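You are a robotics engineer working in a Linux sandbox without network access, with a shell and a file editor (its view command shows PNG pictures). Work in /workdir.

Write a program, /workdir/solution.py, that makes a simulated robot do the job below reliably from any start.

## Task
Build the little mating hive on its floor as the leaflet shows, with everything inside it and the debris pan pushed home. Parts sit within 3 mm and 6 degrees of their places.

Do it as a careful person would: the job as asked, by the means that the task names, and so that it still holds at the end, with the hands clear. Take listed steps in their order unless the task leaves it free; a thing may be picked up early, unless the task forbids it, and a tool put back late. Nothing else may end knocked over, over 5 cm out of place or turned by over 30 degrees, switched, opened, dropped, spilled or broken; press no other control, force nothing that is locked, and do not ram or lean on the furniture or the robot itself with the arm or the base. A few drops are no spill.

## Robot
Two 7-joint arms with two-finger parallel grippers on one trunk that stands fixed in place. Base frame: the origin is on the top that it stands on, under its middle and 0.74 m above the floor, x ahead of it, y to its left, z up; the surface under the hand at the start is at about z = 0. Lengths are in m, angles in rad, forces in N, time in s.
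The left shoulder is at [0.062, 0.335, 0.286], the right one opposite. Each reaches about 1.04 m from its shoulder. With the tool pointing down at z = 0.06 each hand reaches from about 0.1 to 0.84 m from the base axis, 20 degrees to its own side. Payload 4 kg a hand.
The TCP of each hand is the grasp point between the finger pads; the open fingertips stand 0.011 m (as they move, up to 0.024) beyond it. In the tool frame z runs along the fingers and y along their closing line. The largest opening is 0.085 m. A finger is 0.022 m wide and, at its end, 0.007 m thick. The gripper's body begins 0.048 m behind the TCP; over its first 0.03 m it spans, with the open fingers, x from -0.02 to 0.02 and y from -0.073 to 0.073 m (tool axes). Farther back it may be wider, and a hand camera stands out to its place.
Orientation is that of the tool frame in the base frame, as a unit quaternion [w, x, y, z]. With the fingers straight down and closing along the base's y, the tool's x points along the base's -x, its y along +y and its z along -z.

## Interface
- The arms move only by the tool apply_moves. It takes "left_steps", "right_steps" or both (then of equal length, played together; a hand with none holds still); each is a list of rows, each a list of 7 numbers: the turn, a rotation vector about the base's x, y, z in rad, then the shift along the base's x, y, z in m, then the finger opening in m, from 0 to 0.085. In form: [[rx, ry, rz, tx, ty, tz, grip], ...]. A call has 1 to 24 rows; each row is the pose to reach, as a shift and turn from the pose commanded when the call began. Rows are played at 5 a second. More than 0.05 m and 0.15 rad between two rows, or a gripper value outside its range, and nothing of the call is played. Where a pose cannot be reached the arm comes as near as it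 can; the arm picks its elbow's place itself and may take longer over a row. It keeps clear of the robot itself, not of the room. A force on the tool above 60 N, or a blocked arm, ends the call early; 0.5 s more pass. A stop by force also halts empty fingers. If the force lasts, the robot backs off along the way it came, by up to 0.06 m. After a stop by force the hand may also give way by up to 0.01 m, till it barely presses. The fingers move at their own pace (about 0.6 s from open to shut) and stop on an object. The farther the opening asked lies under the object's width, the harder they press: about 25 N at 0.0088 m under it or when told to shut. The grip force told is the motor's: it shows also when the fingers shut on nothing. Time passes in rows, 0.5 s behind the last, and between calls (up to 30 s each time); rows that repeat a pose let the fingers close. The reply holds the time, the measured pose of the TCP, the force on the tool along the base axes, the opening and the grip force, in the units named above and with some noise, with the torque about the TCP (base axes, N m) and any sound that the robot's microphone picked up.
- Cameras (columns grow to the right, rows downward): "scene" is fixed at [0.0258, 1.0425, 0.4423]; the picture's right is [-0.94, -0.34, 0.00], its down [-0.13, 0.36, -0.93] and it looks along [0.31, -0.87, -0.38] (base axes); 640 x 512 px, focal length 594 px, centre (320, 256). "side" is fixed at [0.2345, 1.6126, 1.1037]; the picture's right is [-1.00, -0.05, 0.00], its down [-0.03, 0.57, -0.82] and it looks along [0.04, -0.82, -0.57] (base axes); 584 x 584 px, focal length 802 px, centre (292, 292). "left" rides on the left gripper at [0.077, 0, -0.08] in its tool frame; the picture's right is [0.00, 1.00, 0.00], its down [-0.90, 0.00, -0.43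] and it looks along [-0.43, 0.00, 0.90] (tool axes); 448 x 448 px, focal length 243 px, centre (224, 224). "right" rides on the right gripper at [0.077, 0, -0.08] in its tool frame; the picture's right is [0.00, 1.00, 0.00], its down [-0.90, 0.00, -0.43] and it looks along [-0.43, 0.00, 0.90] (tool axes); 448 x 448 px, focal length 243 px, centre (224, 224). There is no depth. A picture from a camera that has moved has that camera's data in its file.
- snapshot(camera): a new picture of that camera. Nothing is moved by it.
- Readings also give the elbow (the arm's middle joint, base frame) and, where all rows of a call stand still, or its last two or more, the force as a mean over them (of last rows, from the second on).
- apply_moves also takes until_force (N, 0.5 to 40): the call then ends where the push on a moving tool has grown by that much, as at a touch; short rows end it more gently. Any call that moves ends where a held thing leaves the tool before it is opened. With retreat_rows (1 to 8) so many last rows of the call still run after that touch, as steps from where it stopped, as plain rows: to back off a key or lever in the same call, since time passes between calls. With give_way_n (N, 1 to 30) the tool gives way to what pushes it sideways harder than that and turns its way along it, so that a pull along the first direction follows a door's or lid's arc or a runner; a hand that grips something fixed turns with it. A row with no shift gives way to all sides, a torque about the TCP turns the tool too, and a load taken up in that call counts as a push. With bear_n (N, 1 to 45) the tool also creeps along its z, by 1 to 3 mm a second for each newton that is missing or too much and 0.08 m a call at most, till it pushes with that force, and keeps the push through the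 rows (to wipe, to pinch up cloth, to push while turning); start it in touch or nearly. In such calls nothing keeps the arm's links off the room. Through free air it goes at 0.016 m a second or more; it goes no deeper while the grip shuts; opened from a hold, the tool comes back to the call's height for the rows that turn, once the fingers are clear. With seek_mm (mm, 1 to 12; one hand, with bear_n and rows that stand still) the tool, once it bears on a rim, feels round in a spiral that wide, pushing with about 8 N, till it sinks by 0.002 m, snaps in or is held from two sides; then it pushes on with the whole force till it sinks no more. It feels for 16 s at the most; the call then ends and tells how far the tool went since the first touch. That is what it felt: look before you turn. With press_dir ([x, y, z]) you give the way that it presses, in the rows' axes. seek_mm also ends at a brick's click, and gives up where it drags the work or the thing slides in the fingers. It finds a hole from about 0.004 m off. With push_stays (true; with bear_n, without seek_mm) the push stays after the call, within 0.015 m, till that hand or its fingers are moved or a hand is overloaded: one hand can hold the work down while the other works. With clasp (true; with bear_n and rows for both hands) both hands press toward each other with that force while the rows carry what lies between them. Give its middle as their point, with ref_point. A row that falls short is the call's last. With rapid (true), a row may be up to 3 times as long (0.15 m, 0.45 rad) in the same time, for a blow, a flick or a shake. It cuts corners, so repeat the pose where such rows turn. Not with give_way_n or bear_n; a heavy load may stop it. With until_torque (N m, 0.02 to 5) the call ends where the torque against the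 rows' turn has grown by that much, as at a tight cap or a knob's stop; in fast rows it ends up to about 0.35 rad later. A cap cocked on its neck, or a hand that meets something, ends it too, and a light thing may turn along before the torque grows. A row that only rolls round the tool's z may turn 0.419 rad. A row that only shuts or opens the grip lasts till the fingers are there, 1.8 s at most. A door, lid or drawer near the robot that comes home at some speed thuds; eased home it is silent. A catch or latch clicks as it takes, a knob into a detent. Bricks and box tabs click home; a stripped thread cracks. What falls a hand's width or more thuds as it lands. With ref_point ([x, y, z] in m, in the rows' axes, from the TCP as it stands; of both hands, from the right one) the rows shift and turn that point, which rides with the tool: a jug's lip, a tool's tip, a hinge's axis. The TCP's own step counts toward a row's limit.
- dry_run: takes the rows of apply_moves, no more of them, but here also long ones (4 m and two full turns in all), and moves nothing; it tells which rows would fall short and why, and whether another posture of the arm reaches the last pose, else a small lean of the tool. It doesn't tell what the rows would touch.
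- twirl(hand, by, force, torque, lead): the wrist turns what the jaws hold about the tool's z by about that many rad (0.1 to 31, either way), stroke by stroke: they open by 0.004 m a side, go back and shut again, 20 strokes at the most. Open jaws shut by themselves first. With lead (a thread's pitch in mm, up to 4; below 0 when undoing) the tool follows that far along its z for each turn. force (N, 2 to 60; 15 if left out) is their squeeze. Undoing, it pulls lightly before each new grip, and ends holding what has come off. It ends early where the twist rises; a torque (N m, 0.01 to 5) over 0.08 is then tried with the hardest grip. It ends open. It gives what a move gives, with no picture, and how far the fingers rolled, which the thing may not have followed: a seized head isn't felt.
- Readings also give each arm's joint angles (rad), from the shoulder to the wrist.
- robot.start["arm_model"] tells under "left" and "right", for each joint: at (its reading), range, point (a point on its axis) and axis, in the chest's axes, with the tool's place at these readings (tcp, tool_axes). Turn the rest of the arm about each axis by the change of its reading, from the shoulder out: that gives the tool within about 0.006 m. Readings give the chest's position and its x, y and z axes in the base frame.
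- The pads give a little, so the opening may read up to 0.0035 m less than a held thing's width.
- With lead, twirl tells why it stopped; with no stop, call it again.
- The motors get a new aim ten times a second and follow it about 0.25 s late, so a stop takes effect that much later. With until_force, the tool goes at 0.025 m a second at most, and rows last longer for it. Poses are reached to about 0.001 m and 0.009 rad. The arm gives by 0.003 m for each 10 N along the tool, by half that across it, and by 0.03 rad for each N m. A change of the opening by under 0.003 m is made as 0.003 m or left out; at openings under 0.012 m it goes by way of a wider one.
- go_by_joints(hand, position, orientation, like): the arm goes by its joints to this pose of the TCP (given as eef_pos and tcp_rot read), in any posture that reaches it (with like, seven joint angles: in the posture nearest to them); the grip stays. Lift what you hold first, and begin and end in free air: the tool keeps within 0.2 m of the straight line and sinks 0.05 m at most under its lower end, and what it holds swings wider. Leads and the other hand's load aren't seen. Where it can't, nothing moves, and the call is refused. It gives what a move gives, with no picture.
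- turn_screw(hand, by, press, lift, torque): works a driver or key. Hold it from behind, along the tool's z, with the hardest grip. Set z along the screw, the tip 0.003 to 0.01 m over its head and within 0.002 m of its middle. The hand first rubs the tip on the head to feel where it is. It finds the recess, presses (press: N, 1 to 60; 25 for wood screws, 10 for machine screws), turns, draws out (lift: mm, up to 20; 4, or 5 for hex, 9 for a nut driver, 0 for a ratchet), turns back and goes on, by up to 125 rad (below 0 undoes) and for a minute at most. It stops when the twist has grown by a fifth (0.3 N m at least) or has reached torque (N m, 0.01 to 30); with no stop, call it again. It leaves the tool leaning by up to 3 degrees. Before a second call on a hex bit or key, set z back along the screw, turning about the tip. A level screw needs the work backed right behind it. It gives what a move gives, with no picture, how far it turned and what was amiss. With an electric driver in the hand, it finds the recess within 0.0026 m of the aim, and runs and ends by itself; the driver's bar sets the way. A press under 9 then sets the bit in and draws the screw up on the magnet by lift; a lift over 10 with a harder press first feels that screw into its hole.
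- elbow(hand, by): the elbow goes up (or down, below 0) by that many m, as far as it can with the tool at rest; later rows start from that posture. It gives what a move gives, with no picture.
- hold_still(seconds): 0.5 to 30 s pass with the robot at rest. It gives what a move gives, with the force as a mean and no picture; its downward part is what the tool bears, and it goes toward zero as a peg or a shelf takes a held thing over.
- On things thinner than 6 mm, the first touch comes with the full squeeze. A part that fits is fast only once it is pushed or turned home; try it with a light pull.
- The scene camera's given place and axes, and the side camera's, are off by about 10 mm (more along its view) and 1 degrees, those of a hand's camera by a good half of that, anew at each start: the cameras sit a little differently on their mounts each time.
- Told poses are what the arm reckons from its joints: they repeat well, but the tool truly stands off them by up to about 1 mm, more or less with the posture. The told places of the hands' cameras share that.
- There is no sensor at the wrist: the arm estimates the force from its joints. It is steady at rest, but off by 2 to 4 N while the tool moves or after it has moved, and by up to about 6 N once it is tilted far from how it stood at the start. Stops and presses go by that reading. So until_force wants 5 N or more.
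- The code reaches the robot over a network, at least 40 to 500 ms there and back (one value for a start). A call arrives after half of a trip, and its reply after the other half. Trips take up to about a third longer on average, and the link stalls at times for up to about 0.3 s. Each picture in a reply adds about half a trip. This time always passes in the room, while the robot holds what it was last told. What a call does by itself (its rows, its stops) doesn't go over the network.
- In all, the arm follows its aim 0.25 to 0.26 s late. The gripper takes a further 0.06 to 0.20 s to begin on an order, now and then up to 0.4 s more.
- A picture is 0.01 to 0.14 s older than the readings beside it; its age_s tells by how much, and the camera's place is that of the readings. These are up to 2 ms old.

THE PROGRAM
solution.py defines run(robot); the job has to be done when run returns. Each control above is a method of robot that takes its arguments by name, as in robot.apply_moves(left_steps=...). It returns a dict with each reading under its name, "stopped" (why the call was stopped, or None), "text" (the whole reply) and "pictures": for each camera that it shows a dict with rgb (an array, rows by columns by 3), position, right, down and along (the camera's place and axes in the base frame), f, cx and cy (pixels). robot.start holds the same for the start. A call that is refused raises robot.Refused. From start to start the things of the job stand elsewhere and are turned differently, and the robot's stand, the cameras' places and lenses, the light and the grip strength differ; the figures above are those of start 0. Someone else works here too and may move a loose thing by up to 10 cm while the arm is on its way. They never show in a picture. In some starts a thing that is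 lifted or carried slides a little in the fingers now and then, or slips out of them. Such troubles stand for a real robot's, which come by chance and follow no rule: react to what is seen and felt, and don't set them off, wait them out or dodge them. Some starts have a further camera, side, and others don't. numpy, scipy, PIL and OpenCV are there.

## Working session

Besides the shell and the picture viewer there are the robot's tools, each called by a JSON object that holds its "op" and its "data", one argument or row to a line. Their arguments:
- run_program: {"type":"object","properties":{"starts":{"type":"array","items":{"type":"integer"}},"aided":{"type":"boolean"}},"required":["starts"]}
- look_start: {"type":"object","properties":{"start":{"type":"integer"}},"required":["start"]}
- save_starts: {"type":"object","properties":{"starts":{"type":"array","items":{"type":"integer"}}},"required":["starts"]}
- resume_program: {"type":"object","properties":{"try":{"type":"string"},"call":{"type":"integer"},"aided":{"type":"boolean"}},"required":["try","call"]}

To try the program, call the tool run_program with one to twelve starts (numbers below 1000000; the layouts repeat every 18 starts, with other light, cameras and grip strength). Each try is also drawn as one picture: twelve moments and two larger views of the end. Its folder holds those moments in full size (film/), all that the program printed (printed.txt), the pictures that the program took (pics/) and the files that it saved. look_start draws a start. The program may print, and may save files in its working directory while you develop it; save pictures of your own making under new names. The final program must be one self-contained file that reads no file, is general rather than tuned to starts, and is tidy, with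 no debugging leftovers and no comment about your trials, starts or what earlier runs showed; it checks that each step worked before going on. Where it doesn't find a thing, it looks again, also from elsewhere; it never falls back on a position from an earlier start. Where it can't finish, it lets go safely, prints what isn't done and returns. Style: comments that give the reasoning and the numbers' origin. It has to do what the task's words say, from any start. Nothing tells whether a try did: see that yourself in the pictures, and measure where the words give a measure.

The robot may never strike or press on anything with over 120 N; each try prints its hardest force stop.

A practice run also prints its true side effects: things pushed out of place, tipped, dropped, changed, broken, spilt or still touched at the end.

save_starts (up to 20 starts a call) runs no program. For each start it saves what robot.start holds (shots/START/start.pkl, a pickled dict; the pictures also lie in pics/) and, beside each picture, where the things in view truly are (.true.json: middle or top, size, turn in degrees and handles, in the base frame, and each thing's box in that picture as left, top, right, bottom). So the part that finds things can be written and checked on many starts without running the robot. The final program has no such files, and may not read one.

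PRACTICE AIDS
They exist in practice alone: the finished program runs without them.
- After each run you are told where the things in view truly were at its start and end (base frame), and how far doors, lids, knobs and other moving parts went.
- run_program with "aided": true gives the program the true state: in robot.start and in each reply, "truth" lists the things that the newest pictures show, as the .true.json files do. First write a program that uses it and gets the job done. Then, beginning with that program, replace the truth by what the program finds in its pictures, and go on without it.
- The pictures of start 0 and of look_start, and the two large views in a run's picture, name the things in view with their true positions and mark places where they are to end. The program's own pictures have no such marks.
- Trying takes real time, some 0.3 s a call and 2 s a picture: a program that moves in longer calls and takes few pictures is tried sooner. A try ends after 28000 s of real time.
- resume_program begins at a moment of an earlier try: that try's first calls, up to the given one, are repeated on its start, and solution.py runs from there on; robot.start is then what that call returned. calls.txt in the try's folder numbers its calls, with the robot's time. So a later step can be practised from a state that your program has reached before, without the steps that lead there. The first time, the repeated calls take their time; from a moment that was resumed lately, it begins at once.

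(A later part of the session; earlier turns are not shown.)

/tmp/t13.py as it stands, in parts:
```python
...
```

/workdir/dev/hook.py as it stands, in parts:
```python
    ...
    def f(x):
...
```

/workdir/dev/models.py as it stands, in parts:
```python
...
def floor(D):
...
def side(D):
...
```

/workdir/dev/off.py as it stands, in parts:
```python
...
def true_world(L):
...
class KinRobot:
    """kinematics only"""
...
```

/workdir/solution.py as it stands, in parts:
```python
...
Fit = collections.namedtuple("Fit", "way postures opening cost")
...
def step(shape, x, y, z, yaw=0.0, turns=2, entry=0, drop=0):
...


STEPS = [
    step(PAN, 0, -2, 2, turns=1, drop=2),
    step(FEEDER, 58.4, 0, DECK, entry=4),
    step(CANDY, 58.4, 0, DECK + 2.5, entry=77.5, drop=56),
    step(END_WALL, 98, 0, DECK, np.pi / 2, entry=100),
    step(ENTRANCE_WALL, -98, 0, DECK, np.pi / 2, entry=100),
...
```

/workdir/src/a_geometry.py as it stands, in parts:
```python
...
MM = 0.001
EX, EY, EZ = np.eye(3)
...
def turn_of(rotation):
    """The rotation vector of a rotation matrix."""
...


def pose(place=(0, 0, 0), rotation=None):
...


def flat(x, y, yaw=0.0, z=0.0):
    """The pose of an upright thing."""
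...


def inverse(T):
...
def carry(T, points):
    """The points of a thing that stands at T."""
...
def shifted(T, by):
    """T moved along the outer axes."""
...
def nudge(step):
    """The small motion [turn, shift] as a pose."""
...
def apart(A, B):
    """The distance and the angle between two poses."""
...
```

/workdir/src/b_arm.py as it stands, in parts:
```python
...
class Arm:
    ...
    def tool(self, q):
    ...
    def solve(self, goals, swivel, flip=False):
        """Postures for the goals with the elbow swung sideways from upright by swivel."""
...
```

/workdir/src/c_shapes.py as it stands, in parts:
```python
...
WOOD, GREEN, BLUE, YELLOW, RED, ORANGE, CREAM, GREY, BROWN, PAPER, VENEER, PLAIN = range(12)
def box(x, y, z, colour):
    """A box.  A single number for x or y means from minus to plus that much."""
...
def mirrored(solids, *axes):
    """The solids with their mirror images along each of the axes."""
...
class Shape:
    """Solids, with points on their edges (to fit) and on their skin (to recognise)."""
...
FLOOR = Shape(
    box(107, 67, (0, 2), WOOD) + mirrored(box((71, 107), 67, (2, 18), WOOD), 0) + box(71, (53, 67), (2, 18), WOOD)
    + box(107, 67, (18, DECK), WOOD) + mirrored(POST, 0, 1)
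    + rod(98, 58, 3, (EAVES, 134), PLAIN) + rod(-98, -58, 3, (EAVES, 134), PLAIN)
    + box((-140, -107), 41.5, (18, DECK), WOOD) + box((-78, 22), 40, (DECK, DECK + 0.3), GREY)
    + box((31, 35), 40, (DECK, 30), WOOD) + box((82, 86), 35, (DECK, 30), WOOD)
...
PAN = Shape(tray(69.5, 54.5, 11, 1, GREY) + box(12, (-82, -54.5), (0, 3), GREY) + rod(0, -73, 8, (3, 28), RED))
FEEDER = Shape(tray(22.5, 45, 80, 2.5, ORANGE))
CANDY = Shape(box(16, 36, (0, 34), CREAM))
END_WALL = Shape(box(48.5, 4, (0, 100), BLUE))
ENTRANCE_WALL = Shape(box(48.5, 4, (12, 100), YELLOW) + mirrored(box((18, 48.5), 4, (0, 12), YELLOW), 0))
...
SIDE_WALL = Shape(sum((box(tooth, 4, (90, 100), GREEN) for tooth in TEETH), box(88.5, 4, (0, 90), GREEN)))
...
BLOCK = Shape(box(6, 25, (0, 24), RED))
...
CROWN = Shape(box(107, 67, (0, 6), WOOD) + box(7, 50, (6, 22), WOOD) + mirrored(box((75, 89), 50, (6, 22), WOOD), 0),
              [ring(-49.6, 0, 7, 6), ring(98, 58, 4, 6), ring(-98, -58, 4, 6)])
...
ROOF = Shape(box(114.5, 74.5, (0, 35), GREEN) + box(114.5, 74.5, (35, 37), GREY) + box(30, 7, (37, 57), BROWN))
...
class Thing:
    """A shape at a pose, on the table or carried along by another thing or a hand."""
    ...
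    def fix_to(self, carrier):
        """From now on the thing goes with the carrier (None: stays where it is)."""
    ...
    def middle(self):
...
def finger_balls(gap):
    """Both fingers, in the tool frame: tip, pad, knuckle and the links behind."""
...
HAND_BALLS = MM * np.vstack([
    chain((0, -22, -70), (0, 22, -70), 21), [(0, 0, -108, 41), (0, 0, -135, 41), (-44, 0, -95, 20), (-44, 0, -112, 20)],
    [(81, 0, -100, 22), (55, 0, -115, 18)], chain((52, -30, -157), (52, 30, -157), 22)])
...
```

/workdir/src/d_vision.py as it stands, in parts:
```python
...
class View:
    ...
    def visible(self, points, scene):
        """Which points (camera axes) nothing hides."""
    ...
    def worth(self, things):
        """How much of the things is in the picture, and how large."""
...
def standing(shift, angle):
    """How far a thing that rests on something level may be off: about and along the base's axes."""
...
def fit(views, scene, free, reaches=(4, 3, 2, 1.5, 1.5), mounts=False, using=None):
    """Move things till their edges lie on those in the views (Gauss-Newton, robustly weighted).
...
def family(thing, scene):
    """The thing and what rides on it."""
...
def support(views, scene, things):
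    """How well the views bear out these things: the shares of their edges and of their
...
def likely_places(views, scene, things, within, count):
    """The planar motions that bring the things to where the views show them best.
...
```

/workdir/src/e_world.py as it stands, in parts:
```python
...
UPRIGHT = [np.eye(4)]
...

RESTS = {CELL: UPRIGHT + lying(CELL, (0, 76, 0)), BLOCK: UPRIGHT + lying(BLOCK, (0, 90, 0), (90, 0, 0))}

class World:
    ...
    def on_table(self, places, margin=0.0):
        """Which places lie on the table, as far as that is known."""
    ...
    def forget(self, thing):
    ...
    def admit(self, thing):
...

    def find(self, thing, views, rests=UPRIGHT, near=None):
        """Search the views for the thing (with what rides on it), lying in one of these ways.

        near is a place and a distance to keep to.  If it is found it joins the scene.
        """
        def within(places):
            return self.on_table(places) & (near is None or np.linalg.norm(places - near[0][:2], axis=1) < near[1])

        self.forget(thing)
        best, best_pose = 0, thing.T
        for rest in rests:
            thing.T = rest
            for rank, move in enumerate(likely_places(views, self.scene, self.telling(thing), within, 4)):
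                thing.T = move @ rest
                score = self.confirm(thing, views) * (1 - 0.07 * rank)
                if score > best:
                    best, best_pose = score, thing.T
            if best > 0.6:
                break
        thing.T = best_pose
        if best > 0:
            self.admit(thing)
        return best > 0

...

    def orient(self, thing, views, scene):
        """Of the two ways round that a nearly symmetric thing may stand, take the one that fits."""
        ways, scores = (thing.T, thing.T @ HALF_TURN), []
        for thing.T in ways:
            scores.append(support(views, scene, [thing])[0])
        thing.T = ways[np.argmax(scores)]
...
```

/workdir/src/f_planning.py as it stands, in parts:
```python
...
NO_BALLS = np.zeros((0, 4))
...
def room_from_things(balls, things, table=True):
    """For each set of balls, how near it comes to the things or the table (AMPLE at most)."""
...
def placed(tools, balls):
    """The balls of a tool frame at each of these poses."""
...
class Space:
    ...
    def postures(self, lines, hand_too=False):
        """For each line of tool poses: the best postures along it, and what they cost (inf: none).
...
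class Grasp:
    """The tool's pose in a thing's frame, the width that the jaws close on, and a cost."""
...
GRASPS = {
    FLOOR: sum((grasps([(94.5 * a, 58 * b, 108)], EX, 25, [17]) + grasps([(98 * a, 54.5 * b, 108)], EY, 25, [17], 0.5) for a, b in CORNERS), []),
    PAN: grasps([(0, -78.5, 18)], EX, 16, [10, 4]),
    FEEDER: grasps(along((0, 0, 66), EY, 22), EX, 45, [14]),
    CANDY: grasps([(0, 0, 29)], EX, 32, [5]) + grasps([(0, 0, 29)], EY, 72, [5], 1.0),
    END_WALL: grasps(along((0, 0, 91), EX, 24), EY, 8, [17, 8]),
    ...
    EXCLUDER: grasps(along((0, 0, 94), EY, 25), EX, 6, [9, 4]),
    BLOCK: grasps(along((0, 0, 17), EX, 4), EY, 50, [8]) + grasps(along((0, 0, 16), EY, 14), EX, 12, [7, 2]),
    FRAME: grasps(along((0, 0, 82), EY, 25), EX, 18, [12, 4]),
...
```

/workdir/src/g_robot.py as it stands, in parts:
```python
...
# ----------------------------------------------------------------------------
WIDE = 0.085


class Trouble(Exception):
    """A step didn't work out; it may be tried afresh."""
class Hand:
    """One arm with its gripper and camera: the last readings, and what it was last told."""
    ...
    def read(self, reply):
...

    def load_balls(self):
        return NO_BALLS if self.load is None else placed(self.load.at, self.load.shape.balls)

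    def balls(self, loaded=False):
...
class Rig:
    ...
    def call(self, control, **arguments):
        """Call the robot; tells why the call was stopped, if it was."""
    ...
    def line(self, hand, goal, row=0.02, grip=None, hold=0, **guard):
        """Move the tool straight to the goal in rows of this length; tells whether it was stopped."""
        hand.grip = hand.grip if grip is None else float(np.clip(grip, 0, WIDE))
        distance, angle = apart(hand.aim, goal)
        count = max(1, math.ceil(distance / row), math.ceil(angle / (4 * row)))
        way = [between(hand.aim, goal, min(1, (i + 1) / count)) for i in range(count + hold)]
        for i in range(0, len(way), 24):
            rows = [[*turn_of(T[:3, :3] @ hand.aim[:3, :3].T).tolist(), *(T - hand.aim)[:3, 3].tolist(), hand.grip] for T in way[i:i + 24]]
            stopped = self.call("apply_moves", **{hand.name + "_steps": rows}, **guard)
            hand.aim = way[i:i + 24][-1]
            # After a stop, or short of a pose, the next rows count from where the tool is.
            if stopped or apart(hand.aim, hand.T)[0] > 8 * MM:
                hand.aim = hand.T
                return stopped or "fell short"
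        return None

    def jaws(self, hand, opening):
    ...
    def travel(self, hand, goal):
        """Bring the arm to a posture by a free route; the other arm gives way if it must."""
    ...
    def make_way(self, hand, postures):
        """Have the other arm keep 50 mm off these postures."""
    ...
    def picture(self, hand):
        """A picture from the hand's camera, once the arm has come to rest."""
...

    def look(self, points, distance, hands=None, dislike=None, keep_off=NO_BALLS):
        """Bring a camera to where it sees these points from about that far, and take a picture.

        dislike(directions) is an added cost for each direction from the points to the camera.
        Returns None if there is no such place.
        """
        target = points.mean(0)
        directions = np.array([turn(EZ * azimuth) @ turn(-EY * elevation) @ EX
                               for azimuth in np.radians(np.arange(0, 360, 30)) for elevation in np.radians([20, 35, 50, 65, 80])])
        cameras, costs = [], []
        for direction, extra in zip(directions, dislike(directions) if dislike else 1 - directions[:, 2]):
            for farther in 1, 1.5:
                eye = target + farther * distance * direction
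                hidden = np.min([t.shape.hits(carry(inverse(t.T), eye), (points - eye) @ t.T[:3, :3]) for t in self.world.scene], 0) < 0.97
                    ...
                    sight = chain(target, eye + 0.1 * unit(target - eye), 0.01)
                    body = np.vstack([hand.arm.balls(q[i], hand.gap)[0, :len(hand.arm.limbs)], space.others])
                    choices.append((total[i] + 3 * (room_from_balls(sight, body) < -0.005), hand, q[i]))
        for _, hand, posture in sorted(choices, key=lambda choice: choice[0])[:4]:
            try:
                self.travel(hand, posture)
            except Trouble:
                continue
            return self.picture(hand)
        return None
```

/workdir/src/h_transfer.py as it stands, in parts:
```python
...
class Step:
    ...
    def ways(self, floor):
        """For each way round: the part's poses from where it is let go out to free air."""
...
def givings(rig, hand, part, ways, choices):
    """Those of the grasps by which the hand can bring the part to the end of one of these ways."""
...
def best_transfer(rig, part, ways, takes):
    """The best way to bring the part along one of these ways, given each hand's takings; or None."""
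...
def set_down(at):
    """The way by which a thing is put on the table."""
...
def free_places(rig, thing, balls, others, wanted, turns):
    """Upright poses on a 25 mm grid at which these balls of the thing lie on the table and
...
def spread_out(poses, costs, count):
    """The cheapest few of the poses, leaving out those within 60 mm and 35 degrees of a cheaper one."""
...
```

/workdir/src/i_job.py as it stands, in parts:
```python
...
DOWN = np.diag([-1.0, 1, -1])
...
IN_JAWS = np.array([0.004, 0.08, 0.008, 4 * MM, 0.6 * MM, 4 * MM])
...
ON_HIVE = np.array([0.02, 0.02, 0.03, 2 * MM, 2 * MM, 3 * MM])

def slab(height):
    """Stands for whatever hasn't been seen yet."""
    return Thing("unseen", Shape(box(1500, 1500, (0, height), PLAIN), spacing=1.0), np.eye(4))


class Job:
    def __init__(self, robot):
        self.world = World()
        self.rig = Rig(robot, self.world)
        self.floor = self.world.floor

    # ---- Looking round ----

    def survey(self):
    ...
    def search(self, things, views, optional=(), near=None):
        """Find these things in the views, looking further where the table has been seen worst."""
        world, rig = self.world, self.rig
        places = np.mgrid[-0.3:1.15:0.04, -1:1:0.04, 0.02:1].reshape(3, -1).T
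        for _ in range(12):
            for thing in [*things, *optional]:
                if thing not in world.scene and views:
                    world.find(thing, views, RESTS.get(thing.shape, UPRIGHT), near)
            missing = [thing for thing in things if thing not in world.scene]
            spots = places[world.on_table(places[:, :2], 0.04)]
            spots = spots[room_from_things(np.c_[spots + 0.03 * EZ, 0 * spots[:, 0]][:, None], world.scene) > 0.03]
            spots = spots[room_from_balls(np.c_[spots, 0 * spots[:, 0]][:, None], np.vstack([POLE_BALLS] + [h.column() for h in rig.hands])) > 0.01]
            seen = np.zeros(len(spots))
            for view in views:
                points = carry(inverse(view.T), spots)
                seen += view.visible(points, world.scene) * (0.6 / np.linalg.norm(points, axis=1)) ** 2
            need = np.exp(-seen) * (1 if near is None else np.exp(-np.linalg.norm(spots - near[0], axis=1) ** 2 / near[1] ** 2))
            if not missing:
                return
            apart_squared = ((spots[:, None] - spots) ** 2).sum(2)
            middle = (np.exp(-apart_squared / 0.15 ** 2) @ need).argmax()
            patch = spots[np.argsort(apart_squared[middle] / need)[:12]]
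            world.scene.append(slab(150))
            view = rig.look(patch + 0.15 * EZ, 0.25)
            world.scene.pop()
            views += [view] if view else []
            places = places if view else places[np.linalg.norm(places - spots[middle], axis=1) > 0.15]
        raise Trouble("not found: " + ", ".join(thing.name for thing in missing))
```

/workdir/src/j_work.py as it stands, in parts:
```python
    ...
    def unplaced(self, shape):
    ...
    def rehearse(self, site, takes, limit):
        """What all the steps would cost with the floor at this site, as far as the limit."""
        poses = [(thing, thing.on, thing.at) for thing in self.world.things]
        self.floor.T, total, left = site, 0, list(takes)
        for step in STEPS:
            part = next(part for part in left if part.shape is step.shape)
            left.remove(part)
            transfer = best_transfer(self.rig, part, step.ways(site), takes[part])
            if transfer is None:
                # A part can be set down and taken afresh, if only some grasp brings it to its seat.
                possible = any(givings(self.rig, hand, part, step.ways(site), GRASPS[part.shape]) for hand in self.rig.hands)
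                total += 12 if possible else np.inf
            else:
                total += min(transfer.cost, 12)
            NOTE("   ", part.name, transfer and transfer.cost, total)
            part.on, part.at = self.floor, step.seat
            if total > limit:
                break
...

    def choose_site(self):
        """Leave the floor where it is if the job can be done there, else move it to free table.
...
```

```bash
cd /workdir; cat src/j_work.py >> src/i_job.py; rm src/j_work.py; python3 - <<'EOF'
p='/workdir/src/i_job.py'; s=open(p).read()
s=s.replace("""        self.floor = self.world.floor

""","""        self.floor = self.world.floor
        self.built = []

""",1)
open(p,'w').write(s)
EOF
(python3 /tmp/t13.py 'range(0,9)' > /tmp/o1.txt 2>&1 &  python3 /tmp/t13.py 'range(9,18)' > /tmp/o2.txt 2>&1; wait); cat /tmp/o1.txt /tmp/o2.txt
```

```text
   site here <213 -13 -96> inf 775
   site <325 75 15> 0.1 inf
   site <400 100 15> 0.1 inf
   site <175 0 75> 0.1 inf
   site <275 25 45> 0.1 inf
   site <200 0 120> 0.1 inf
   site <275 0 90> 0.1 inf
   site <225 50 -30> 0.0 inf
   site <225 0 -135> 0.0 inf
== 0 no place on the table has room to build in
   site here <244 106 87> inf 1474
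   site <325 100 60> 0.0 inf
   site <425 50 -90> 0.1 inf
   site <350 25 165> 0.1 inf
   site <375 100 -75> 0.1 inf
   site <325 75 120> 0.0 inf
   site <375 50 -135> 0.1 inf
   site <250 125 75> 0.0 inf
   site <250 100 120> 0.0 inf
== 1 no place on the table has room to build in
   site here <201 32 172> inf 1097
   site <425 50 0> 0.1 inf
   site <375 0 150> 0.1 inf
   site <450 -25 -105> 0.1 inf
   site <450 -25 0> 0.1 inf
   site <475 -225 180> 0.1 inf
   site <325 25 105> 0.1 inf
   site <425 50 180> 0.1 inf
   site <425 -50 -165> 0.1 inf
== 2 no place on the table has room to build in
   site here <484 -173 -99> inf 1114
   site <450 -100 -165> 0.0 inf
   site <425 -200 165> 0.1 inf
   site <475 -75 -15> 0.1 inf
   site <450 -175 -150> 0.0 inf
   site <425 -275 180> 0.1 inf
   site <475 -150 -45> 0.0 inf
   site <450 -125 30> 0.1 inf
   site <500 -100 -120> 0.0 inf
== 3 no place on the table has room to build in
   site here <491 82 -13> inf 1555
   site <450 125 15> 0.0 inf
   site <525 75 -90> 0.1 inf
   site <450 200 0> 0.0 inf
   site <400 75 165> 0.1 inf
   site <475 50 -135> 0.1 inf
   site <400 150 60> 0.0 inf
   site <450 125 -150> 0.1 inf
   site <500 75 15> 0.0 inf
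== 4 no place on the table has room to build in
   site here <223 -100 96> inf 1256
   site <325 -125 135> 0.0 inf
   site <300 -75 45> 0.0 inf
   site <325 -100 -105> 0.1 inf
   site <250 -125 135> 0.0 inf
   site <450 75 0> 0.1 inf
   site <350 0 60> 0.0 inf
   site <375 -200 135> 0.1 inf
   site <325 -100 90> 0.0 inf
== 5 no place on the table has room to build in
   site here <110 179 171> inf 1448
   site <375 25 180> 0.1 inf
   site <425 75 15> 0.1 inf
   site <450 25 -120> 0.1 inf
   site <350 75 135> 0.1 inf
   site <300 125 120> 0.0 inf
   site <275 175 30> 0.1 inf
   site <250 175 120> 0.0 inf
   site <275 200 75> 0.1 inf
== 6 no place on the table has room to build in
   site here <440 82 -89> inf 777
   site <525 0 -30> 0.0 inf
   site <575 -50 -60> 0.1 inf
   site <625 -100 -90> 0.1 inf
   site <600 0 -15> 0.1 inf
   site <475 25 180> 0.1 inf
   site <700 -100 -105> 0.1 inf
   site <450 25 0> 0.0 inf
   site <450 175 0> 0.1 inf
== 7 no place on the table has room to build in
   site here <245 -344 -158> inf 951
   site <275 -300 135> 0.5 inf
   site <325 -275 90> 0.5 inf
   site <350 -200 30> 1.1 inf
   site <250 -275 90> 0.8 inf
   site <450 -125 0> 0.1 inf
   site <350 -175 75> 0.5 inf
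   site <300 -250 45> 1.2 inf
   site <350 -100 60> 0.1 inf
== 8 no place on the table has room to build in
   site here <211 26 96> inf 2004
   site <375 100 15> 0.1 inf
   site <250 25 75> 0.0 inf
   site <300 75 30> 0.0 inf
   site <450 125 0> 0.1 inf
   site <200 25 120> 0.0 inf
   site <175 0 75> 0.0 inf
   site <450 175 -60> 0.1 inf
   site <225 100 0> 0.1 inf
== 9 no place on the table has room to build in
   site here <223 6 -141> inf 1521
   site <300 25 90> 0.1 inf
   site <225 0 105> 0.1 inf
   site <325 0 -60> 0.1 inf
   site <275 75 0> 0.1 inf
   site <225 -75 180> 0.0 inf
   site <300 0 135> 0.1 inf
   site <225 25 60> 0.1 inf
   site <275 -25 -135> 0.0 inf
== 10 no place on the table has room to build in
   site here <442 301 99> inf 1042
   site <450 0 180> 0.1 inf
   site <425 50 60> 0.1 inf
   site <500 50 -30> 0.1 inf
   site <475 0 60> 0.1 inf
   site <400 0 105> 0.1 inf
   site <450 50 15> 0.1 inf
   site <425 -75 180> 0.1 inf
   site <500 125 -60> 0.1 inf
== 11 no place on the table has room to build in
   site here <103 185 173> inf 1535
   site <425 175 -90> 0.2 inf
   site <275 225 60> 0.1 inf
   site <275 175 120> 0.0 inf
   site <350 150 180> 0.1 inf
   site <300 250 15> 0.1 inf
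   site <350 175 -90> 0.1 inf
   site <375 150 -135> 0.1 inf
   site <275 150 165> 0.0 inf
== 12 no place on the table has room to build in
   site here <206 -219 90> inf 1769
   site <425 50 180> 0.1 inf
   site <500 150 -45> 0.1 inf
   site <425 100 75> 0.1 inf
   site <425 75 135> 0.1 inf
   site <500 75 -165> 0.1 inf
   site <575 125 -60> 0.1 inf
   site <500 200 0> 0.1 inf
   site <450 175 60> 0.1 inf
== 13 no place on the table has room to build in
   site here <419 -149 -111> inf 2254
   site <375 -75 150> 0.1 inf
   site <325 -125 135> 0.1 inf
   site <375 -100 -105> 0.0 inf
   site <325 -50 45> 0.1 inf
   site <300 -100 90> 0.1 inf
   site <375 -50 0> 0.1 inf
   site <425 -150 -120> 0.0 inf
   site <375 -150 180> 0.0 inf
== 14 no place on the table has room to build in
   site here <182 -20 -73> inf 2414
   site <225 25 60> 0.1 inf
   site <200 25 105> 0.1 inf
   site <400 -225 165> 0.1 inf
   site <200 100 -15> 0.0 inf
   site <375 150 15> 0.1 inf
   site <175 -25 60> 0.1 inf
   site <150 75 105> 0.1 inf
   site <275 125 15> 0.1 inf
== 15 no place on the table has room to build in
   site here <386 -210 15> inf 1836
   site <400 -150 165> 0.1 inf
   site <375 -125 120> 0.1 inf
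   site <375 -225 165> 0.1 inf
   site <325 -175 90> 0.1 inf
   site <400 -250 -150> 0.2 inf
   site <425 -150 -30> 0.0 inf
   site <475 -225 -105> 0.1 inf
   site <425 -275 165> 0.1 inf
== 16 no place on the table has room to build in
   site here <258 55 72> inf 959
   site <375 -25 150> 0.1 inf
   site <325 25 135> 0.0 inf
   site <350 0 -90> 0.1 inf
   site <325 25 45> 0.0 inf
   site <200 25 75> 0.0 inf
   site <300 50 90> 0.0 inf
   site <450 -50 -120> 0.1 inf
   site <425 -25 15> 0.0 inf
== 17 no place on the table has room to build in
```

```bash
cd /workdir; cat > /tmp/t14.py <<'EOF'
exec(open('/workdir/dev/off.py').read())
W,rig=true_world(4); site=flat(.45,.125,.26); W.floor.T=site; done=[]
for st in STEPS:
    part=[t for t in W.scene if t.shape is st.shape and t not in done][0]
    g=[givings(rig,h,part,st.ways(site),GRASPS[part.shape]) for h in rig.hands]
    print(part.name,[len(x) for x in g],[round(min([f.cost+k.cost for k,f in x.items()],default=99),2) for x in g])
    if not g[0]:
        way=st.ways(site)[0]
        for gr in GRASPS[part.shape]:
            if gr.tool[2,2]<-.97 and gr.tool[1,1]+gr.tool[0,1]>0:
                T=way@gr.tool; th=[t for t in W.scene if t is not part]
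                print('   ',(gr.tool[:3,3]*1000).round(),gr.width,room_from_things(placed(T,finger_balls(gr.width)),th)*1000,room_from_things(placed(T,HAND_BALLS),th)*1000)
    part.on=W.floor; part.at=st.seat; done.append(part)
EOF
python3 /tmp/t14.py
```

```text
debris pan [10, 12] [np.float64(0.49), np.float64(0.49)]
feeder [26, 26] [np.float64(0.0), np.float64(0.0)]
candy [8, 8] [np.float64(0.37), np.float64(0.37)]
end wall [56, 52] [np.float64(0.73), np.float64(1.3)]
entrance wall [88, 88] [np.float64(0.0), np.float64(0.0)]
side wall [60, 42] [np.float64(0.0), np.float64(0.0)]
side wall [62, 49] [np.float64(0.0), np.float64(0.0)]
excluder [124, 124] [np.float64(0.0), np.float64(0.0)]
entrance block [0, 0] [99, 99]
    [ 0.  0. 30.] 0.05 [-11.     -11.     -11.       7.8661  15.0949] [-11.9921 -10.9925  -8.0035  24.7434  50.    ]
    [ 3.  0. 30.] 0.05 [-15.     -15.     -15.      -0.0719  14.4587] [-20.6651 -18.4241 -13.4385  14.5239  50.    ]
    [-3.  0. 30.] 0.05 [-3.2608 -3.2608 -3.2608 15.9005 15.9955] [ 5.3349  5.4584  6.3969 35.8722 50.    ]
    [ 4.  0. 30.] 0.05 [-15.     -15.     -15.       5.      11.7483] [-15.9859 -14.3555 -10.3741  22.3182  50.    ]
    [ 7.  0. 30.] 0.05 [-15.     -15.     -15.      -4.0719  11.1532] [-16.6651 -15.9687 -12.2905  13.4184  50.    ]
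    [ 1.  0. 30.] 0.05 [-6.2526 -6.2526 -6.2526 12.4137 12.6071] [ 1.3349  1.4804  2.5777 33.0196 50.    ]
    [-4.  0. 30.] 0.05 [-7.     -7.     -7.     11.0278 18.6347] [-7.9946 -7.2832 -4.9716 27.3783 50.    ]
    [-1.  0. 30.] 0.05 [-14.7823 -14.7823 -14.7823   3.9281  17.8801] [-21.     -18.4459 -13.4459  16.0307  50.    ]
    [-7.  0. 30.] 0.05 [ 0.7392  0.7392  0.7392 19.4775 19.5594] [ 9.3349  9.4422 10.2613 38.8425 50.    ]
    [ 0.  0. 34.] 0.012 [-10.     -10.     -10.      -6.      10.4299] [-16.6748 -12.8368  -7.9023  18.6146  50.    ]
    [ 0. -4. 34.] 0.012 [-10.  -10.  -10.   -6.   10.4] [-18.3437 -14.7069  -9.8068  16.7236  50.    ]
    [ 0.  4. 34.] 0.012 [-10.  -10.  -10.   -6.   10.4] [-18.3437 -14.7069  -9.8068  16.7236  50.    ]
    [ 0.  0. 39.] 0.012 [-10.     -10.     -10.      -6.      11.4451] [-11.8556  -7.9023  -2.9317  23.5447  50.    ]
    [ 0. -5. 38.] 0.012 [-10.     -10.     -10.      -6.      11.0321] [-13.8441  -9.9148  -4.9541  21.539   50.    ]
    [ 0.  5. 38.] 0.012 [-10.     -10.     -10.      -6.      11.0321] [-13.8441  -9.9148  -4.9541  21.539   50.    ]
    [ 0. 14. 34.] 0.012 [-10.     -10.     -10.      -6.      10.4299] [-16.6748 -12.8368  -7.9023  18.6146  50.    ]
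    [ 0. 10. 34.] 0.012 [-10.  -10.  -10.   -6.   10.4] [-18.3437 -14.7069  -9.8068  16.7236  50.    ]
    [ 0. 18. 34.] 0.012 [-10.  -10.  -10.   -6.   10.4] [-18.3437 -14.7069  -9.8068  16.7236  50.    ]
    [ 0. 14. 39.] 0.012 [-10.     -10.     -10.      -6.      11.4451] [-11.8556  -7.9023  -2.9317  23.5447  50.    ]
    [ 0.  9. 38.] 0.012 [-10.     -10.     -10.      -6.      11.0321] [-13.8441  -9.9148  -4.9541  21.539   50.    ]
    [ 0. 19. 38.] 0.012 [-10.     -10.     -10.      -6.      11.0321] [-13.8441  -9.9148  -4.9541  21.539   50.    ]
    [  0. -14.  34.] 0.012 [-10.     -10.     -10.      -6.      10.4299] [-16.6748 -12.8368  -7.9023  18.6146  50.    ]
    [  0. -18.  34.] 0.012 [-10.  -10.  -10.   -6.   10.4] [-18.3437 -14.7069  -9.8068  16.7236  50.    ]
    [  0. -10.  34.] 0.012 [-10.  -10.  -10.   -6.   10.4] [-18.3437 -14.7069  -9.8068  16.7236  50.    ]
    [  0. -14.  39.] 0.012 [-10.     -10.     -10.      -6.      11.4451] [-11.8556  -7.9023  -2.9317  23.5447  50.    ]
    [  0. -19.  38.] 0.012 [-10.     -10.     -10.      -6.      11.0321] [-13.8441  -9.9148  -4.9541  20.5884  50.    ]
    [ 0. -9. 38.] 0.012 [-10.     -10.     -10.      -6.      11.0321] [-13.8441  -9.9148  -4.9541  21.539   50.    ]
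frame [18, 18] [np.float64(1.26), np.float64(1.26)]
frame [42, 42] [np.float64(1.03), np.float64(1.03)]
frame [42, 42] [np.float64(1.07), np.float64(1.07)]
crown board [120, 100] [np.float64(0.0), np.float64(0.0)]
queen cell [72, 72] [np.float64(0.3), np.float64(0.3)]
roof [122, 122] [np.float64(0.0), np.float64(0.0)]
```

```bash
cd /workdir; sed -i 's/BLOCK: grasps(along((0, 0, 17), EX, 4), EY, 50, \[8\])/BLOCK: grasps(along((0, 0, 17), EX, 4, 7.5), EY, 50, [7, 3])/' src/f_planning.py; python3 /tmp/t14.py | grep block; (python3 /tmp/t13.py 'range(0,9)' > /tmp/o1.txt 2>&1 &  python3 /tmp/t13.py 'range(9,18)' > /tmp/o2.txt 2>&1; wait); cat /tmp/o1.txt /tmp/o2.txt | sed 's/   site//' | tr '\n' '|' | sed 's/|==/\n==/g; s/s| here/s\n here/g'
```

```text
entrance block [36, 36] [np.float64(1.49), np.float64(1.49)]
 here <213 -13 -96> inf 775| <325 75 15> 0.1 23.1| <400 100 15> 0.1 23.0| <175 0 75> 0.1 23.7| <275 25 45> 0.1 23.2| <200 0 120> 0.1 23.1| <275 0 90> 0.1 23.0| <225 50 -30> 0.0 27.5| <225 0 -135> 0.0 23.1
== 0 (array([400., 100.]), 15) 33s
 here <244 106 87> 7.8 1474
== 1 stay 11s
 here <201 32 172> inf 1097| <425 50 0> 0.1 17.8
== 2 (array([425.,  50.]), 0) 12s
 here <484 -173 -99> inf 1114| <450 -100 -165> 0.0 43.4| <425 -200 165> 0.1 40.6| <475 -75 -15> 0.1 35.7| <450 -175 -150> 0.0 38.6| <425 -275 180> 0.1 36.8| <475 -150 -45> 0.0 38.8| <450 -125 30> 0.1 35.3| <500 -100 -120> 0.0 36.0
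== 3 (array([ 450., -125.]), 30) 32s
 here <491 82 -13> 19.4 1555
== 4 stay 11s
 here <223 -100 96> 9.1 1256
== 5 stay 10s
 here <110 179 171> inf 1448| <375 25 180> 0.1 14.0
== 6 (array([375.,  25.]), 180) 12s
 here <440 82 -89> inf 777| <525 0 -30> 0.0 38.0| <575 -50 -60> 0.1 46.7| <625 -100 -90> 0.1 48.5| <600 0 -15> 0.1 41.2| <475 25 180> 0.1 34.2| <700 -100 -105> 0.1 inf| <450 25 0> 0.0 inf| <450 175 0> 0.1 inf
== 7 (array([475.,  25.]), 180) 36s
 here <245 -344 -158> inf 951| <275 -300 135> 0.5 17.0
== 8 (array([ 275., -300.]), 135) 12s
 here <211 26 96> 17.2 2004
== 9 stay 14s
 here <223 6 -141> 20.1 1521
== 10 stay 12s
 here <442 301 99> 42.3 1042| <450 0 180> 0.1 46.5| <425 50 60> 0.1 46.2| <500 50 -30> 0.1 46.8| <475 0 60> 0.1 46.7| <400 0 105> 0.1 46.7| <450 50 15> 0.1 46.3| <425 -75 180> 0.1 47.4| <500 125 -60> 0.1 45.6
== 11 stay 37s
 here <103 185 173> inf 1535| <425 175 -90> 0.2 15.9
== 12 (array([425., 175.]), -90) 11s
 here <206 -219 90> inf 1769| <425 50 180> 0.1 14.8
== 13 (array([425.,  50.]), 180) 14s
 here <419 -149 -111> 15.9 2254
== 14 stay 11s
 here <182 -20 -73> inf 2414| <225 25 60> 0.1 26.5| <200 25 105> 0.1 26.5| <400 -225 165> 0.1 29.1| <200 100 -15> 0.0 26.7| <375 150 15> 0.1 26.7| <175 -25 60> 0.1 29.3| <150 75 105> 0.1 26.5| <275 125 15> 0.1 26.8
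== 15 (array([200.,  25.]), 105) 25s
 here <386 -210 15> 24.2 1836| <400 -150 165> 0.1 24.6| <375 -125 120> 0.1 24.2| <375 -225 165> 0.1 24.7| <325 -175 90> 0.1 24.7| <400 -250 -150> 0.2 24.6| <425 -150 -30> 0.0 25.9| <475 -225 -105> 0.1 24.5| <425 -275 165> 0.1 25.3
== 16 stay 31s
 here <258 55 72> 7.5 959
== 17 stay 12s|
```

```bash
cd /workdir; python3 - <<'EOF'
p='/workdir/src/e_world.py'; s=open(p).read()
a=s.index("    def find(self"); b=s.index("    def orient(self")
s=s[:a]+'''    def find(self, thing, views, near=None, first=False):
        """Search the views for the thing with what rides on it; if found, it joins the scene.

        near is a place and a distance to keep to.  With first, it is first tried where it was.
        """
        def within(places):
            return self.on_table(places) & (near is None or np.linalg.norm(places - near[0][:2], axis=1) < near[1])

        was = thing.T
        self.forget(thing)
        best = self.confirm(thing, views) if first else 0
        best_pose = thing.T if best else was
        for rest in RESTS.get(thing.shape, UPRIGHT):
            if best > SURE:
                break
            thing.T = rest
            for rank, move in enumerate(likely_places(views, self.scene, self.telling(thing), within, 4)):
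                thing.T = move @ rest
                score = self.confirm(thing, views) * (0.97 - 0.07 * rank)
                if score > best:
                    best, best_pose = score, thing.T
        thing.T = best_pose
        if best > 0:
            self.admit(thing)
        return best > 0

    def confirm(self, thing, views):
        """Fit the thing from where it is thought to be; zero if the pictures don't bear it out."""
        scene, telling = list(dict.fromkeys(self.scene + family(thing, self.things))), self.telling(thing)
        views = sorted(views, key=lambda v: -v.worth(telling))[:4]
        slips = [view.slip for view in views]
        rough = (20, 16, 12, 9, 7, 6) if thing is self.room else ()
        fit(views, scene, {thing: standing(15 * MM, 0.2)}, (*rough, 4, 3, 2, 1.5, 1.5), using=telling)
        if thing.shape in (CROWN, FLOOR):
            self.orient(thing, views, scene)
        edges, colours, length = support(views, scene, telling)
        NOTE("confirm", thing.name, thing.T, edges, colours, length)
        for view, slip in zip(views, slips):
            view.slip = slip
        # Where the table meets the dark walls, much of its edge doesn't show.
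        enough = 0.3 if thing is self.room else 0.45
        return edges * min(1, 0.4 + colours) if edges > enough and colours > 0.3 and length > 25 else 0

    def in_sight(self, thing, views):
        """The share of the thing's upper faces that the best of the views would show."""
        points = np.vstack([carry(t.T, t.shape.skin[t.shape.skin[:, 3:6] @ t.T[2, :3] > 0.4][::5, :3]) for t in self.telling(thing)])
        others = [other for other in self.scene if other not in family(thing, self.things)]
        return max(view.visible(carry(inverse(view.T), points), others).mean() for view in views)

    def refresh(self, views, place, but):
        """Bring up to date what else is in good sight near this place."""
        for thing in list(self.scene):
            if (thing.on is None and thing not in (self.room, *but) and math.dist(thing.middle(), place) < 0.3
                    and self.in_sight(thing, views) > 0.8):
                self.find(thing, views, (thing.middle(), MOVED), True)
                self.admit(thing)

'''+s[b:]
s=s.replace('''RESTS = {''','''# A thing whose pictures score this much is taken without trying other places.
SURE = 0.58
# How far a thing is looked for that someone has moved (by up to 0.1 m).
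MOVED = 0.14
RESTS = {''')
open(p,'w').write(s)

p='/workdir/src/i_job.py'; s=open(p).read()
s=s.replace("world.find(thing, views, RESTS.get(thing.shape, UPRIGHT), near)","world.find(thing, views, near)")
s=s.replace('''            world.scene.append(slab(150))
            view = rig.look(patch + 0.15 * EZ, 0.25)
            world.scene.pop()
''','''            unseen = [slab(150)] + [Thing("unseen walls", CAGE, np.eye(4))] * (world.room not in world.scene)
            world.scene += unseen
            view = rig.look(patch + 0.15 * EZ, 0.25)
            world.scene = world.scene[:-len(unseen)]
''')
s=s.replace('''def slab(height):''','''# A part in its place keeps within the play of its grooves or pegs.
SEATED = np.array([0.005, 0.005, 0.005, 0.5 * MM, 0.5 * MM, 0.5 * MM])
IN_RACK = np.array([0.02, 0.02, 0.02, 2 * MM, 2 * MM, 0.5 * MM])
# The things that stand safely on the bare table.
STABLE = FLOOR, PAN, FEEDER, CANDY, BLOCK, CROWN, ROOF
# Till the walls are found the arms keep between their own columns, and within 0.75 m.
CAGE = Shape(mirrored(box(900, (400, 900), (0, 1500), PLAIN), 1) + box((750, 900), 400, (0, 1500), PLAIN), spacing=1.0)


def slab(height):''')
s=s.replace("total += 12 if possible else np.inf","total += 12 if possible and part.shape in STABLE else 40 if possible else np.inf")
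s+='''
    # ---- Taking ----

    def locate(self, hand, part):
        """Bring the part's pose, and its neighbours', up to date from the hand's camera."""
        world = self.world
        views = [self.rig.picture(hand)]
        base = part.on or part
        if not world.find(base, views, (base.middle(), MOVED), True):
            raise Trouble(f"the {base.name} isn't where it was")
        if part.on:
            fit(views, world.scene, {base: standing(MM, 0.01), part: IN_RACK})
            if part.shape is SIDE_WALL:
                world.orient(part, views, world.scene)
            edges, colours, length = support(views, world.scene, [part])
            NOTE("racked", part.name, part.T, edges, colours, length)
        world.refresh(views, part.middle(), [base])

    def take(self, part, transfer):
        """Pick the part up.  It is looked at twice on the way down, in case it has been moved."""
        rig, hand, grasp, plan = self.rig, transfer.hand, transfer.grasp, transfer.take
        NOTE("TAKE", part.name, hand.name, "lean", np.degrees(np.arccos(-grasp.tool[2, 2])), grasp.tool[:3, 3] * 1000, "open", plan.opening * 1000, "cost", transfer.cost)
        planned = part.T
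        on_part = inverse(planned) @ plan.way[0] @ grasp.tool
        top = (plan.way[-1] - plan.way[0])[2, 3]
        rig.make_way(hand, plan.postures)
        rig.travel(hand, plan.postures[-1])
        rig.jaws(hand, plan.opening)
        try:
            for height in (top, 0.04, 0):
                if rig.line(hand, shifted(part.T @ on_part, EZ * height), until_force=7):
                    raise Trouble(f"the hand met something on its way to the {part.name}")
                if height:
                    self.locate(hand, part)
                    distance, angle = apart(part.T, planned)
                    if distance > 8 * MM or angle > 0.12:
                        raise Trouble(f"the {part.name} has moved")
            rig.jaws(hand, grasp.width - SQUEEZE.get(part.shape, 10 * MM))
            NOTE("gap", hand.gap * 1000, "of", grasp.width * 1000)
            hand.width = grasp.width
            if not hand.holds():
                rig.jaws(hand, plan.opening)
                raise Trouble(f"the jaws missed the {part.name}")
        except Trouble:
            rig.line(hand, shifted(hand.aim, EZ * max(0, (plan.way[-1] @ grasp.tool - hand.aim)[2, 3])))
            raise
        # The jaws have centred and squared the part; along the pads it is where it was seen.
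        offset = inverse(hand.T) @ part.T @ grasp.tool
        self.origin = part.on, set_down(part.T)
        part.on, hand.load = hand, part
        part.at = nudge(np.r_[turn_of(offset), offset[:3, 3]] * [0, 1, 0, 1, 0, 1]) @ inverse(grasp.tool)
        start = hand.aim
        for height, row in (0.035, 0.007), (top, 0.02):
            if rig.line(hand, shifted(start, EZ * height), row) or not hand.holds():
                raise Trouble(f"the {part.name} didn't come up")

    def held_fit(self, hand, ways):
        """The best way to bring what the hand holds, as it lies there, to the end of one of these ways."""
        grasp = Grasp(inverse(hand.load.at), hand.width)
        return givings(self.rig, hand, hand.load, ways, [grasp]).get(grasp)

    def let_go(self, hand, opening, carrier):
        """Open the jaws and go straight up; the part stays on the carrier (None: the table)."""
        part, hand.load = hand.load, None
        part.fix_to(carrier)
        self.rig.jaws(hand, opening)
        start = hand.aim
        self.rig.line(hand, shifted(start, EZ * 0.03), 0.008)
        self.rig.line(hand, shifted(start, EZ * 0.08))

    def put_down(self, hand, plan):
        """Set what the hand holds on the table."""
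        rig, part = self.rig, hand.load
        rig.make_way(hand, plan.postures)
        rig.travel(hand, plan.postures[-1])
        self.measure(hand, [])
        goal = plan.way[0] @ inverse(part.at)
        if not rig.line(hand, shifted(goal, 6 * MM * EZ), until_force=8):
            rig.line(hand, shifted(goal, -MM * EZ), 1.5 * MM, until_force=6)
        NOTE("put down at", part.T, hand.force)
        self.let_go(hand, plan.opening, None)
        part.T = plan.way[0]
        self.locate(hand, part)

    # ---- Fitting a part ----

    def measure(self, hand, riders, witness=None):
        """Fit the held part, and the floor with these parts on it, to new pictures."""
        world, part = self.world, hand.load
        views = [self.rig.picture(h) for h in (hand, witness) if h]
        free = {part: IN_JAWS}
        if riders:
            free.update({thing: SEATED for thing in riders}, **{})
            free[self.floor] = standing(2 * MM, 0.02)
        was, floor_was = part.at, self.floor.T
        spread = fit(views, world.scene, free, (5, 4, 3, 2, 1.5, 1.5))
        change = part.at @ inverse(was)
        NOTE("measure", part.name, "in jaws", np.r_[turn_of(change), change[:3, 3]] * 1000, "sd", np.sqrt(np.diag(spread[part])) * 1000, support(views, world.scene, [part]))
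        if riders:
            NOTE("   floor", self.floor.T, (self.floor.T - floor_was)[:3, 3] * 1000, "sd", np.sqrt(np.diag(spread[self.floor])) * 1000, support(views, world.scene, riders))
            NOTE("   part on floor", inverse(self.floor.T) @ part.T)

    def call_witness(self, hand, step, plan):
        """Bring the other hand's camera to where it sees the part and its seat from the side."""
        rig, part, other = self.rig, hand.load, self.rig.other(hand)
        corners = carry(part.T, part.shape.balls[:, :3])
        points = corners[np.argsort(corners[:, 2])[:12]]
        across = hand.T[:3, 1]
        keep_off = hand.arm.balls(plan.postures, WIDE, hand.load_balls()).reshape(-1, 4) + [0, 0, 0, 0.015]
        found = rig.aim_camera(points, 0.16 + part.shape.radius, [other], lambda d: 2 * (1 - abs(d @ across)), keep_off)
        return other if found else None

    def insert(self, hand, step, plan):
        """Bring the held part to its seat and let go of it."""
        rig, part = self.rig, hand.load
        end, mouth, hover, *free = inverse(self.floor.T) @ plan.way
        riders = family(self.floor, self.world.scene)

        def tool(at):
            return self.floor.T @ at @ inverse(part.at)

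        rig.make_way(hand, plan.postures)
        rig.travel(hand, plan.postures[-1])
        self.measure(hand, riders)
        try:
            for at in (*free[::-1], hover):
                if rig.line(hand, tool(at), until_force=8):
                    raise Trouble(f"the {part.name} met something on its way")
            witness = self.call_witness(hand, step, plan) if step.shape in WITNESSED else None
            inside = shifted(mouth, -step.out * min(3 * MM, (mouth - end)[:3, 3] @ step.out))
            for attempt in range(6):
                self.measure(hand, riders, witness)
                rig.line(hand, tool(hover), hold=2)
                NOTE("lined up", (inverse(tool(hover)) @ hand.T)[:3, 3] * 1000, inverse(self.floor.T) @ part.T)
                stopped = rig.line(hand, tool(inside), MM, until_force=6)
                NOTE("entered", stopped, inverse(self.floor.T) @ part.T, hand.force)
                if not stopped:
                    break
                rig.line(hand, tool(hover), 4 * MM)
            else:
                raise Trouble(f"the {part.name} won't go in")
            near = shifted(end, step.out * min(4 * MM, (inside - end)[:3, 3] @ step.out))
            stopped = rig.line(hand, tool(near), until_force=12)
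            stopped = stopped or rig.line(hand, tool(shifted(end, -step.out * (0 if step.offsets[0, 2] and step.shape is not PAN else MM))), MM, until_force=7)
            NOTE("seated", stopped, inverse(self.floor.T) @ part.T, hand.force)
            if (inverse(self.floor.T) @ part.T - end)[:3, 3] @ step.out > 2 * MM:
                raise Trouble(f"the {part.name} sticks")
        except Trouble:
            depth = (inverse(self.floor.T) @ part.T - hover)[:3, 3] @ step.out
            for at in [hover] * int(depth < 0) + free:
                rig.line(hand, tool(at))
            raise
        self.let_go(hand, plan.opening, self.floor)
        part.at = pose(step.seat[:3, 3], end[:3, :3])

    def check(self, hand, part):
        """See that the part, just let go, lies in its seat."""
        world, seat = self.world, part.at
        views = [self.rig.picture(hand)]
        free = {thing: SEATED for thing in family(self.floor, world.scene)}
        fit(views, world.scene, {**free, self.floor: standing(3 * MM, 0.03), part: ON_HIVE}, (5, 4, 3, 2, 1.5, 1.5))
        distance, angle = apart(part.at, seat)
        NOTE("CHECK", part.name, part.at, distance * 1000, np.degrees(angle), support(views, world.scene, [part]), "floor", self.floor.T, support(views, world.scene, [self.floor]))

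    # ---- The whole ----

    def holder(self):
        return next((hand for hand in self.rig.hands if hand.load), None)

    def detour(self, part, takes, ways):
        """A transfer to a free place on the table from which the part can go on along these ways."""
        rig, best, least = self.rig, None, np.inf
        others = [thing for thing in self.world.scene if thing is not part and thing.on is not part]
        poses, costs = free_places(rig, part, part.shape.balls[:30], others, 0.05, 8)
        for spot in spread_out(poses, costs, 12):
            first = best_transfer(rig, part, [set_down(spot)], takes)
            second = first and best_transfer(rig, part, ways, self.takes(part, spot))
            if second and first.cost + second.cost < least:
                best, least = first, first.cost + second.cost
        return best

    def fetch(self, shape, ways):
        """Take a part of this shape so that it can go along one of the ways; tells the hand."""
        parts = self.unplaced(shape)
        lost = [part.on or part for part in parts if part not in self.world.scene]
        if lost:
            self.search(lost, [], near=(lost[0].middle(), 0.25))
        takes = {part: self.takes(part) for part in parts}
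        options = [(best_transfer(self.rig, part, ways, takes[part]), part) for part in parts]
        transfer, part = min(options, key=lambda option: option[0].cost if option[0] else np.inf)
        if shape in STABLE and (transfer is None or transfer.cost > 12):
            transfer = self.detour(part, takes[part], ways) or transfer
        if transfer is None:
            raise Trouble(f"no hand can bring the {part.name} to its place")
        self.take(part, transfer)
        return transfer.hand

    def put_aside(self, hand, ways):
        """Set the held part where it can be taken afresh."""
        part = hand.load
        grasp = Grasp(inverse(part.at), hand.width)
        transfer = self.detour(part, {hand: {grasp: Fit(None, hand.q[None], 0, 0)}}, ways) if part.shape in STABLE else None
        if transfer is None:
            raise Trouble(f"the {part.name} can't be brought on as it is held")
        self.put_down(hand, transfer.give)

    def persist(self, action, *arguments):
        """Try a step again after each trouble, up to eight times."""
        for _ in range(8):
            try:
                return action(*arguments)
            except Trouble as trouble:
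                last = trouble
                NOTE("TROUBLE", trouble)
                self.recover()
        raise last

    def recover(self):
        """If a held part has slipped out, it is to be looked for."""
        hand = self.holder()
        if hand and not hand.holds():
            part, hand.load = hand.load, None
            part.fix_to(None)
            self.world.forget(part)

    def move_floor(self, site):
        hand = self.holder() or self.fetch(FLOOR, [set_down(site)])
        plan = self.held_fit(hand, [set_down(site)])
        if plan is None:
            return self.put_aside(hand, [set_down(site)])
        self.put_down(hand, plan)

    def place(self, step):
        hand = self.holder() or self.fetch(step.shape, step.ways(self.floor.T))
        part, plan = hand.load, self.held_fit(hand, step.ways(self.floor.T))
        if plan is None:
            self.put_aside(hand, step.ways(self.floor.T))
            raise Trouble(f"the {part.name} has to be taken afresh")
        self.insert(hand, step, plan)
        self.check(hand, part)
        self.built.append(part)
'''
s=s.replace('''# The things that stand safely''','''# How far under a thing's width the jaws are sent: 10 mm gives the full grip.
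SQUEEZE = {CANDY: 3 * MM}
WITNESSED = END_WALL, ENTRANCE_WALL, SIDE_WALL, CROWN, ROOF
# The things that stand safely''')
open(p,'w').write(s)

p='/workdir/src/g_robot.py'; s=open(p).read()
s=s.replace('''    def load_balls(self):''','''    def holds(self):
        """Whether the jaws rest on a thing of the expected width; the pads give by up to 3.5 mm."""
        return max(self.width - 4 * MM, self.grip + 0.4 * MM) < self.gap < self.width + 2.5 * MM

    def load_balls(self):''')
s=s.replace('''    def look(self, points, distance, hands=None, dislike=None, keep_off=NO_BALLS):
        """Bring a camera to where it sees these points from about that far, and take a picture.

        dislike(directions) is an added cost for each direction from the points to the camera.
        Returns None if there is no such place.
        """''','''    def look(self, *wishes):
        """A picture from a camera aimed as wished, or None."""
        hand = self.aim_camera(*wishes)
        return hand and self.picture(hand)

    def aim_camera(self, points, distance, hands=None, dislike=None, keep_off=NO_BALLS):
        """Bring a camera to where it sees these points from about that far; tells its hand, or None.

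        dislike(directions) is an added cost for each direction from the points to the camera.
        """''')
s=s.replace("            return self.picture(hand)\n        return None","            return hand\n        return None")
s=s.replace('''            hand.aim = way[i:i + 24][-1]
''','''            hand.aim = way[i:i + 24][-1]
            AIMS.append((hand.name, hand.aim, hand.T, stopped, len(rows), hold))
''')
s=s.replace("WIDE = 0.085\n","WIDE = 0.085\nAIMS = []\n")
open(p,'w').write(s)
EOF
cat > dev/kin.py <<'EOF'
"""whole job on a kinematic robot with perfect knowledge: tests planning only"""
exec(open('/workdir/dev/off.py').read())
import traceback
V=len(sys.argv)>2
def NOTE(*a):
    if a[0] in('TROUBLE',) or (V and a[0] in ('TAKE','put down at')): print('   ',*['%.1f'%x if isinstance(x,float) else x for x in a if not (isinstance(x,np.ndarray) and x.ndim==2)],flush=True)
Job.locate=lambda s,h,p:None; Job.measure=lambda s,*a,**k:None; Job.check=lambda s,*a,**k:None
for L in eval(sys.argv[1]):
    W,_=true_world(L); r=KinRobot(pickle.load(open(f'/workdir/shots/{L}/start.pkl','rb'))); job=Job(r); job.world=job.rig.world=W; job.floor=W.floor; rig=job.rig
    for h in rig.hands:
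        r.q[h.name]=h.arm.solve(pose((0.33,0.2*np.sign(h.arm.shoulder[1]),0.45),DOWN),0)[0][0]
    rig.call('hold_still',seconds=1)
    for h in rig.hands: h.aim=h.T
    Hand.holds=lambda s:True
    t0=time.time(); print('==',L,flush=True)
    try:
        site=job.choose_site()
        if site is not None: job.persist(job.move_floor,site)
        for st in STEPS: job.persist(job.place,st)
        print('   done calls',r.n,'sim %.0f cpu %.0f'%(r.t,time.time()-t0),flush=True)
    except Trouble as e: print('   GAVE UP',e,flush=True)
    except Exception: traceback.print_exc()
EOF
timeout 550 python3 dev/kin.py '[1]' v
```

```text
== 1
    TAKE debris pan left lean 0.0 [  0.    -78.5    32.921] open 40.0 cost 0.8
    TAKE feeder right lean 0.0 [ 0.      0.     74.2471] open 69.0 cost 0.1
    TAKE candy left lean 0.0 [ 0.      0.     47.9285] open 56.0 cost 1.0
    TAKE end wall right lean 12.0 [ 27.5327   0.     107.6199] open 32.0 cost 2.2
    TAKE entrance wall right lean 12.0 [ 1.6615  0.     98.8166] open 32.0 cost 2.4
    TAKE side wall left lean 12.0 [-2.0773  0.     94.7729] open 32.0 cost 1.0
    TAKE side wall left lean 12.0 [-2.0773  0.     94.7729] open 32.0 cost 1.3
    TAKE excluder left lean 0.0 [  0.       0.     109.9649] open 30.0 cost 0.3
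    TAKE entrance block left lean 12.0 [-10.4889   0.      31.0619] open 74.0 cost 2.0
    TAKE frame left lean 0.0 [  0.       0.     102.8595] open 42.0 cost 1.4
    TAKE frame left lean 0.0 [  0.       0.     102.8595] open 42.0 cost 1.1
    TAKE frame left lean 0.0 [  0.       0.     102.8595] open 42.0 cost 1.2
    TAKE crown board left lean 0.0 [ 0.      0.     33.9649] open 38.0 cost 0.2
    TAKE queen cell left lean 0.0 [ 0.      0.     58.7041] open 45.6 cost 0.5
    TAKE roof right lean 0.0 [ 0.      0.     64.9649] open 38.0 cost 0.2
   done calls 304 sim 544 cpu 31
```

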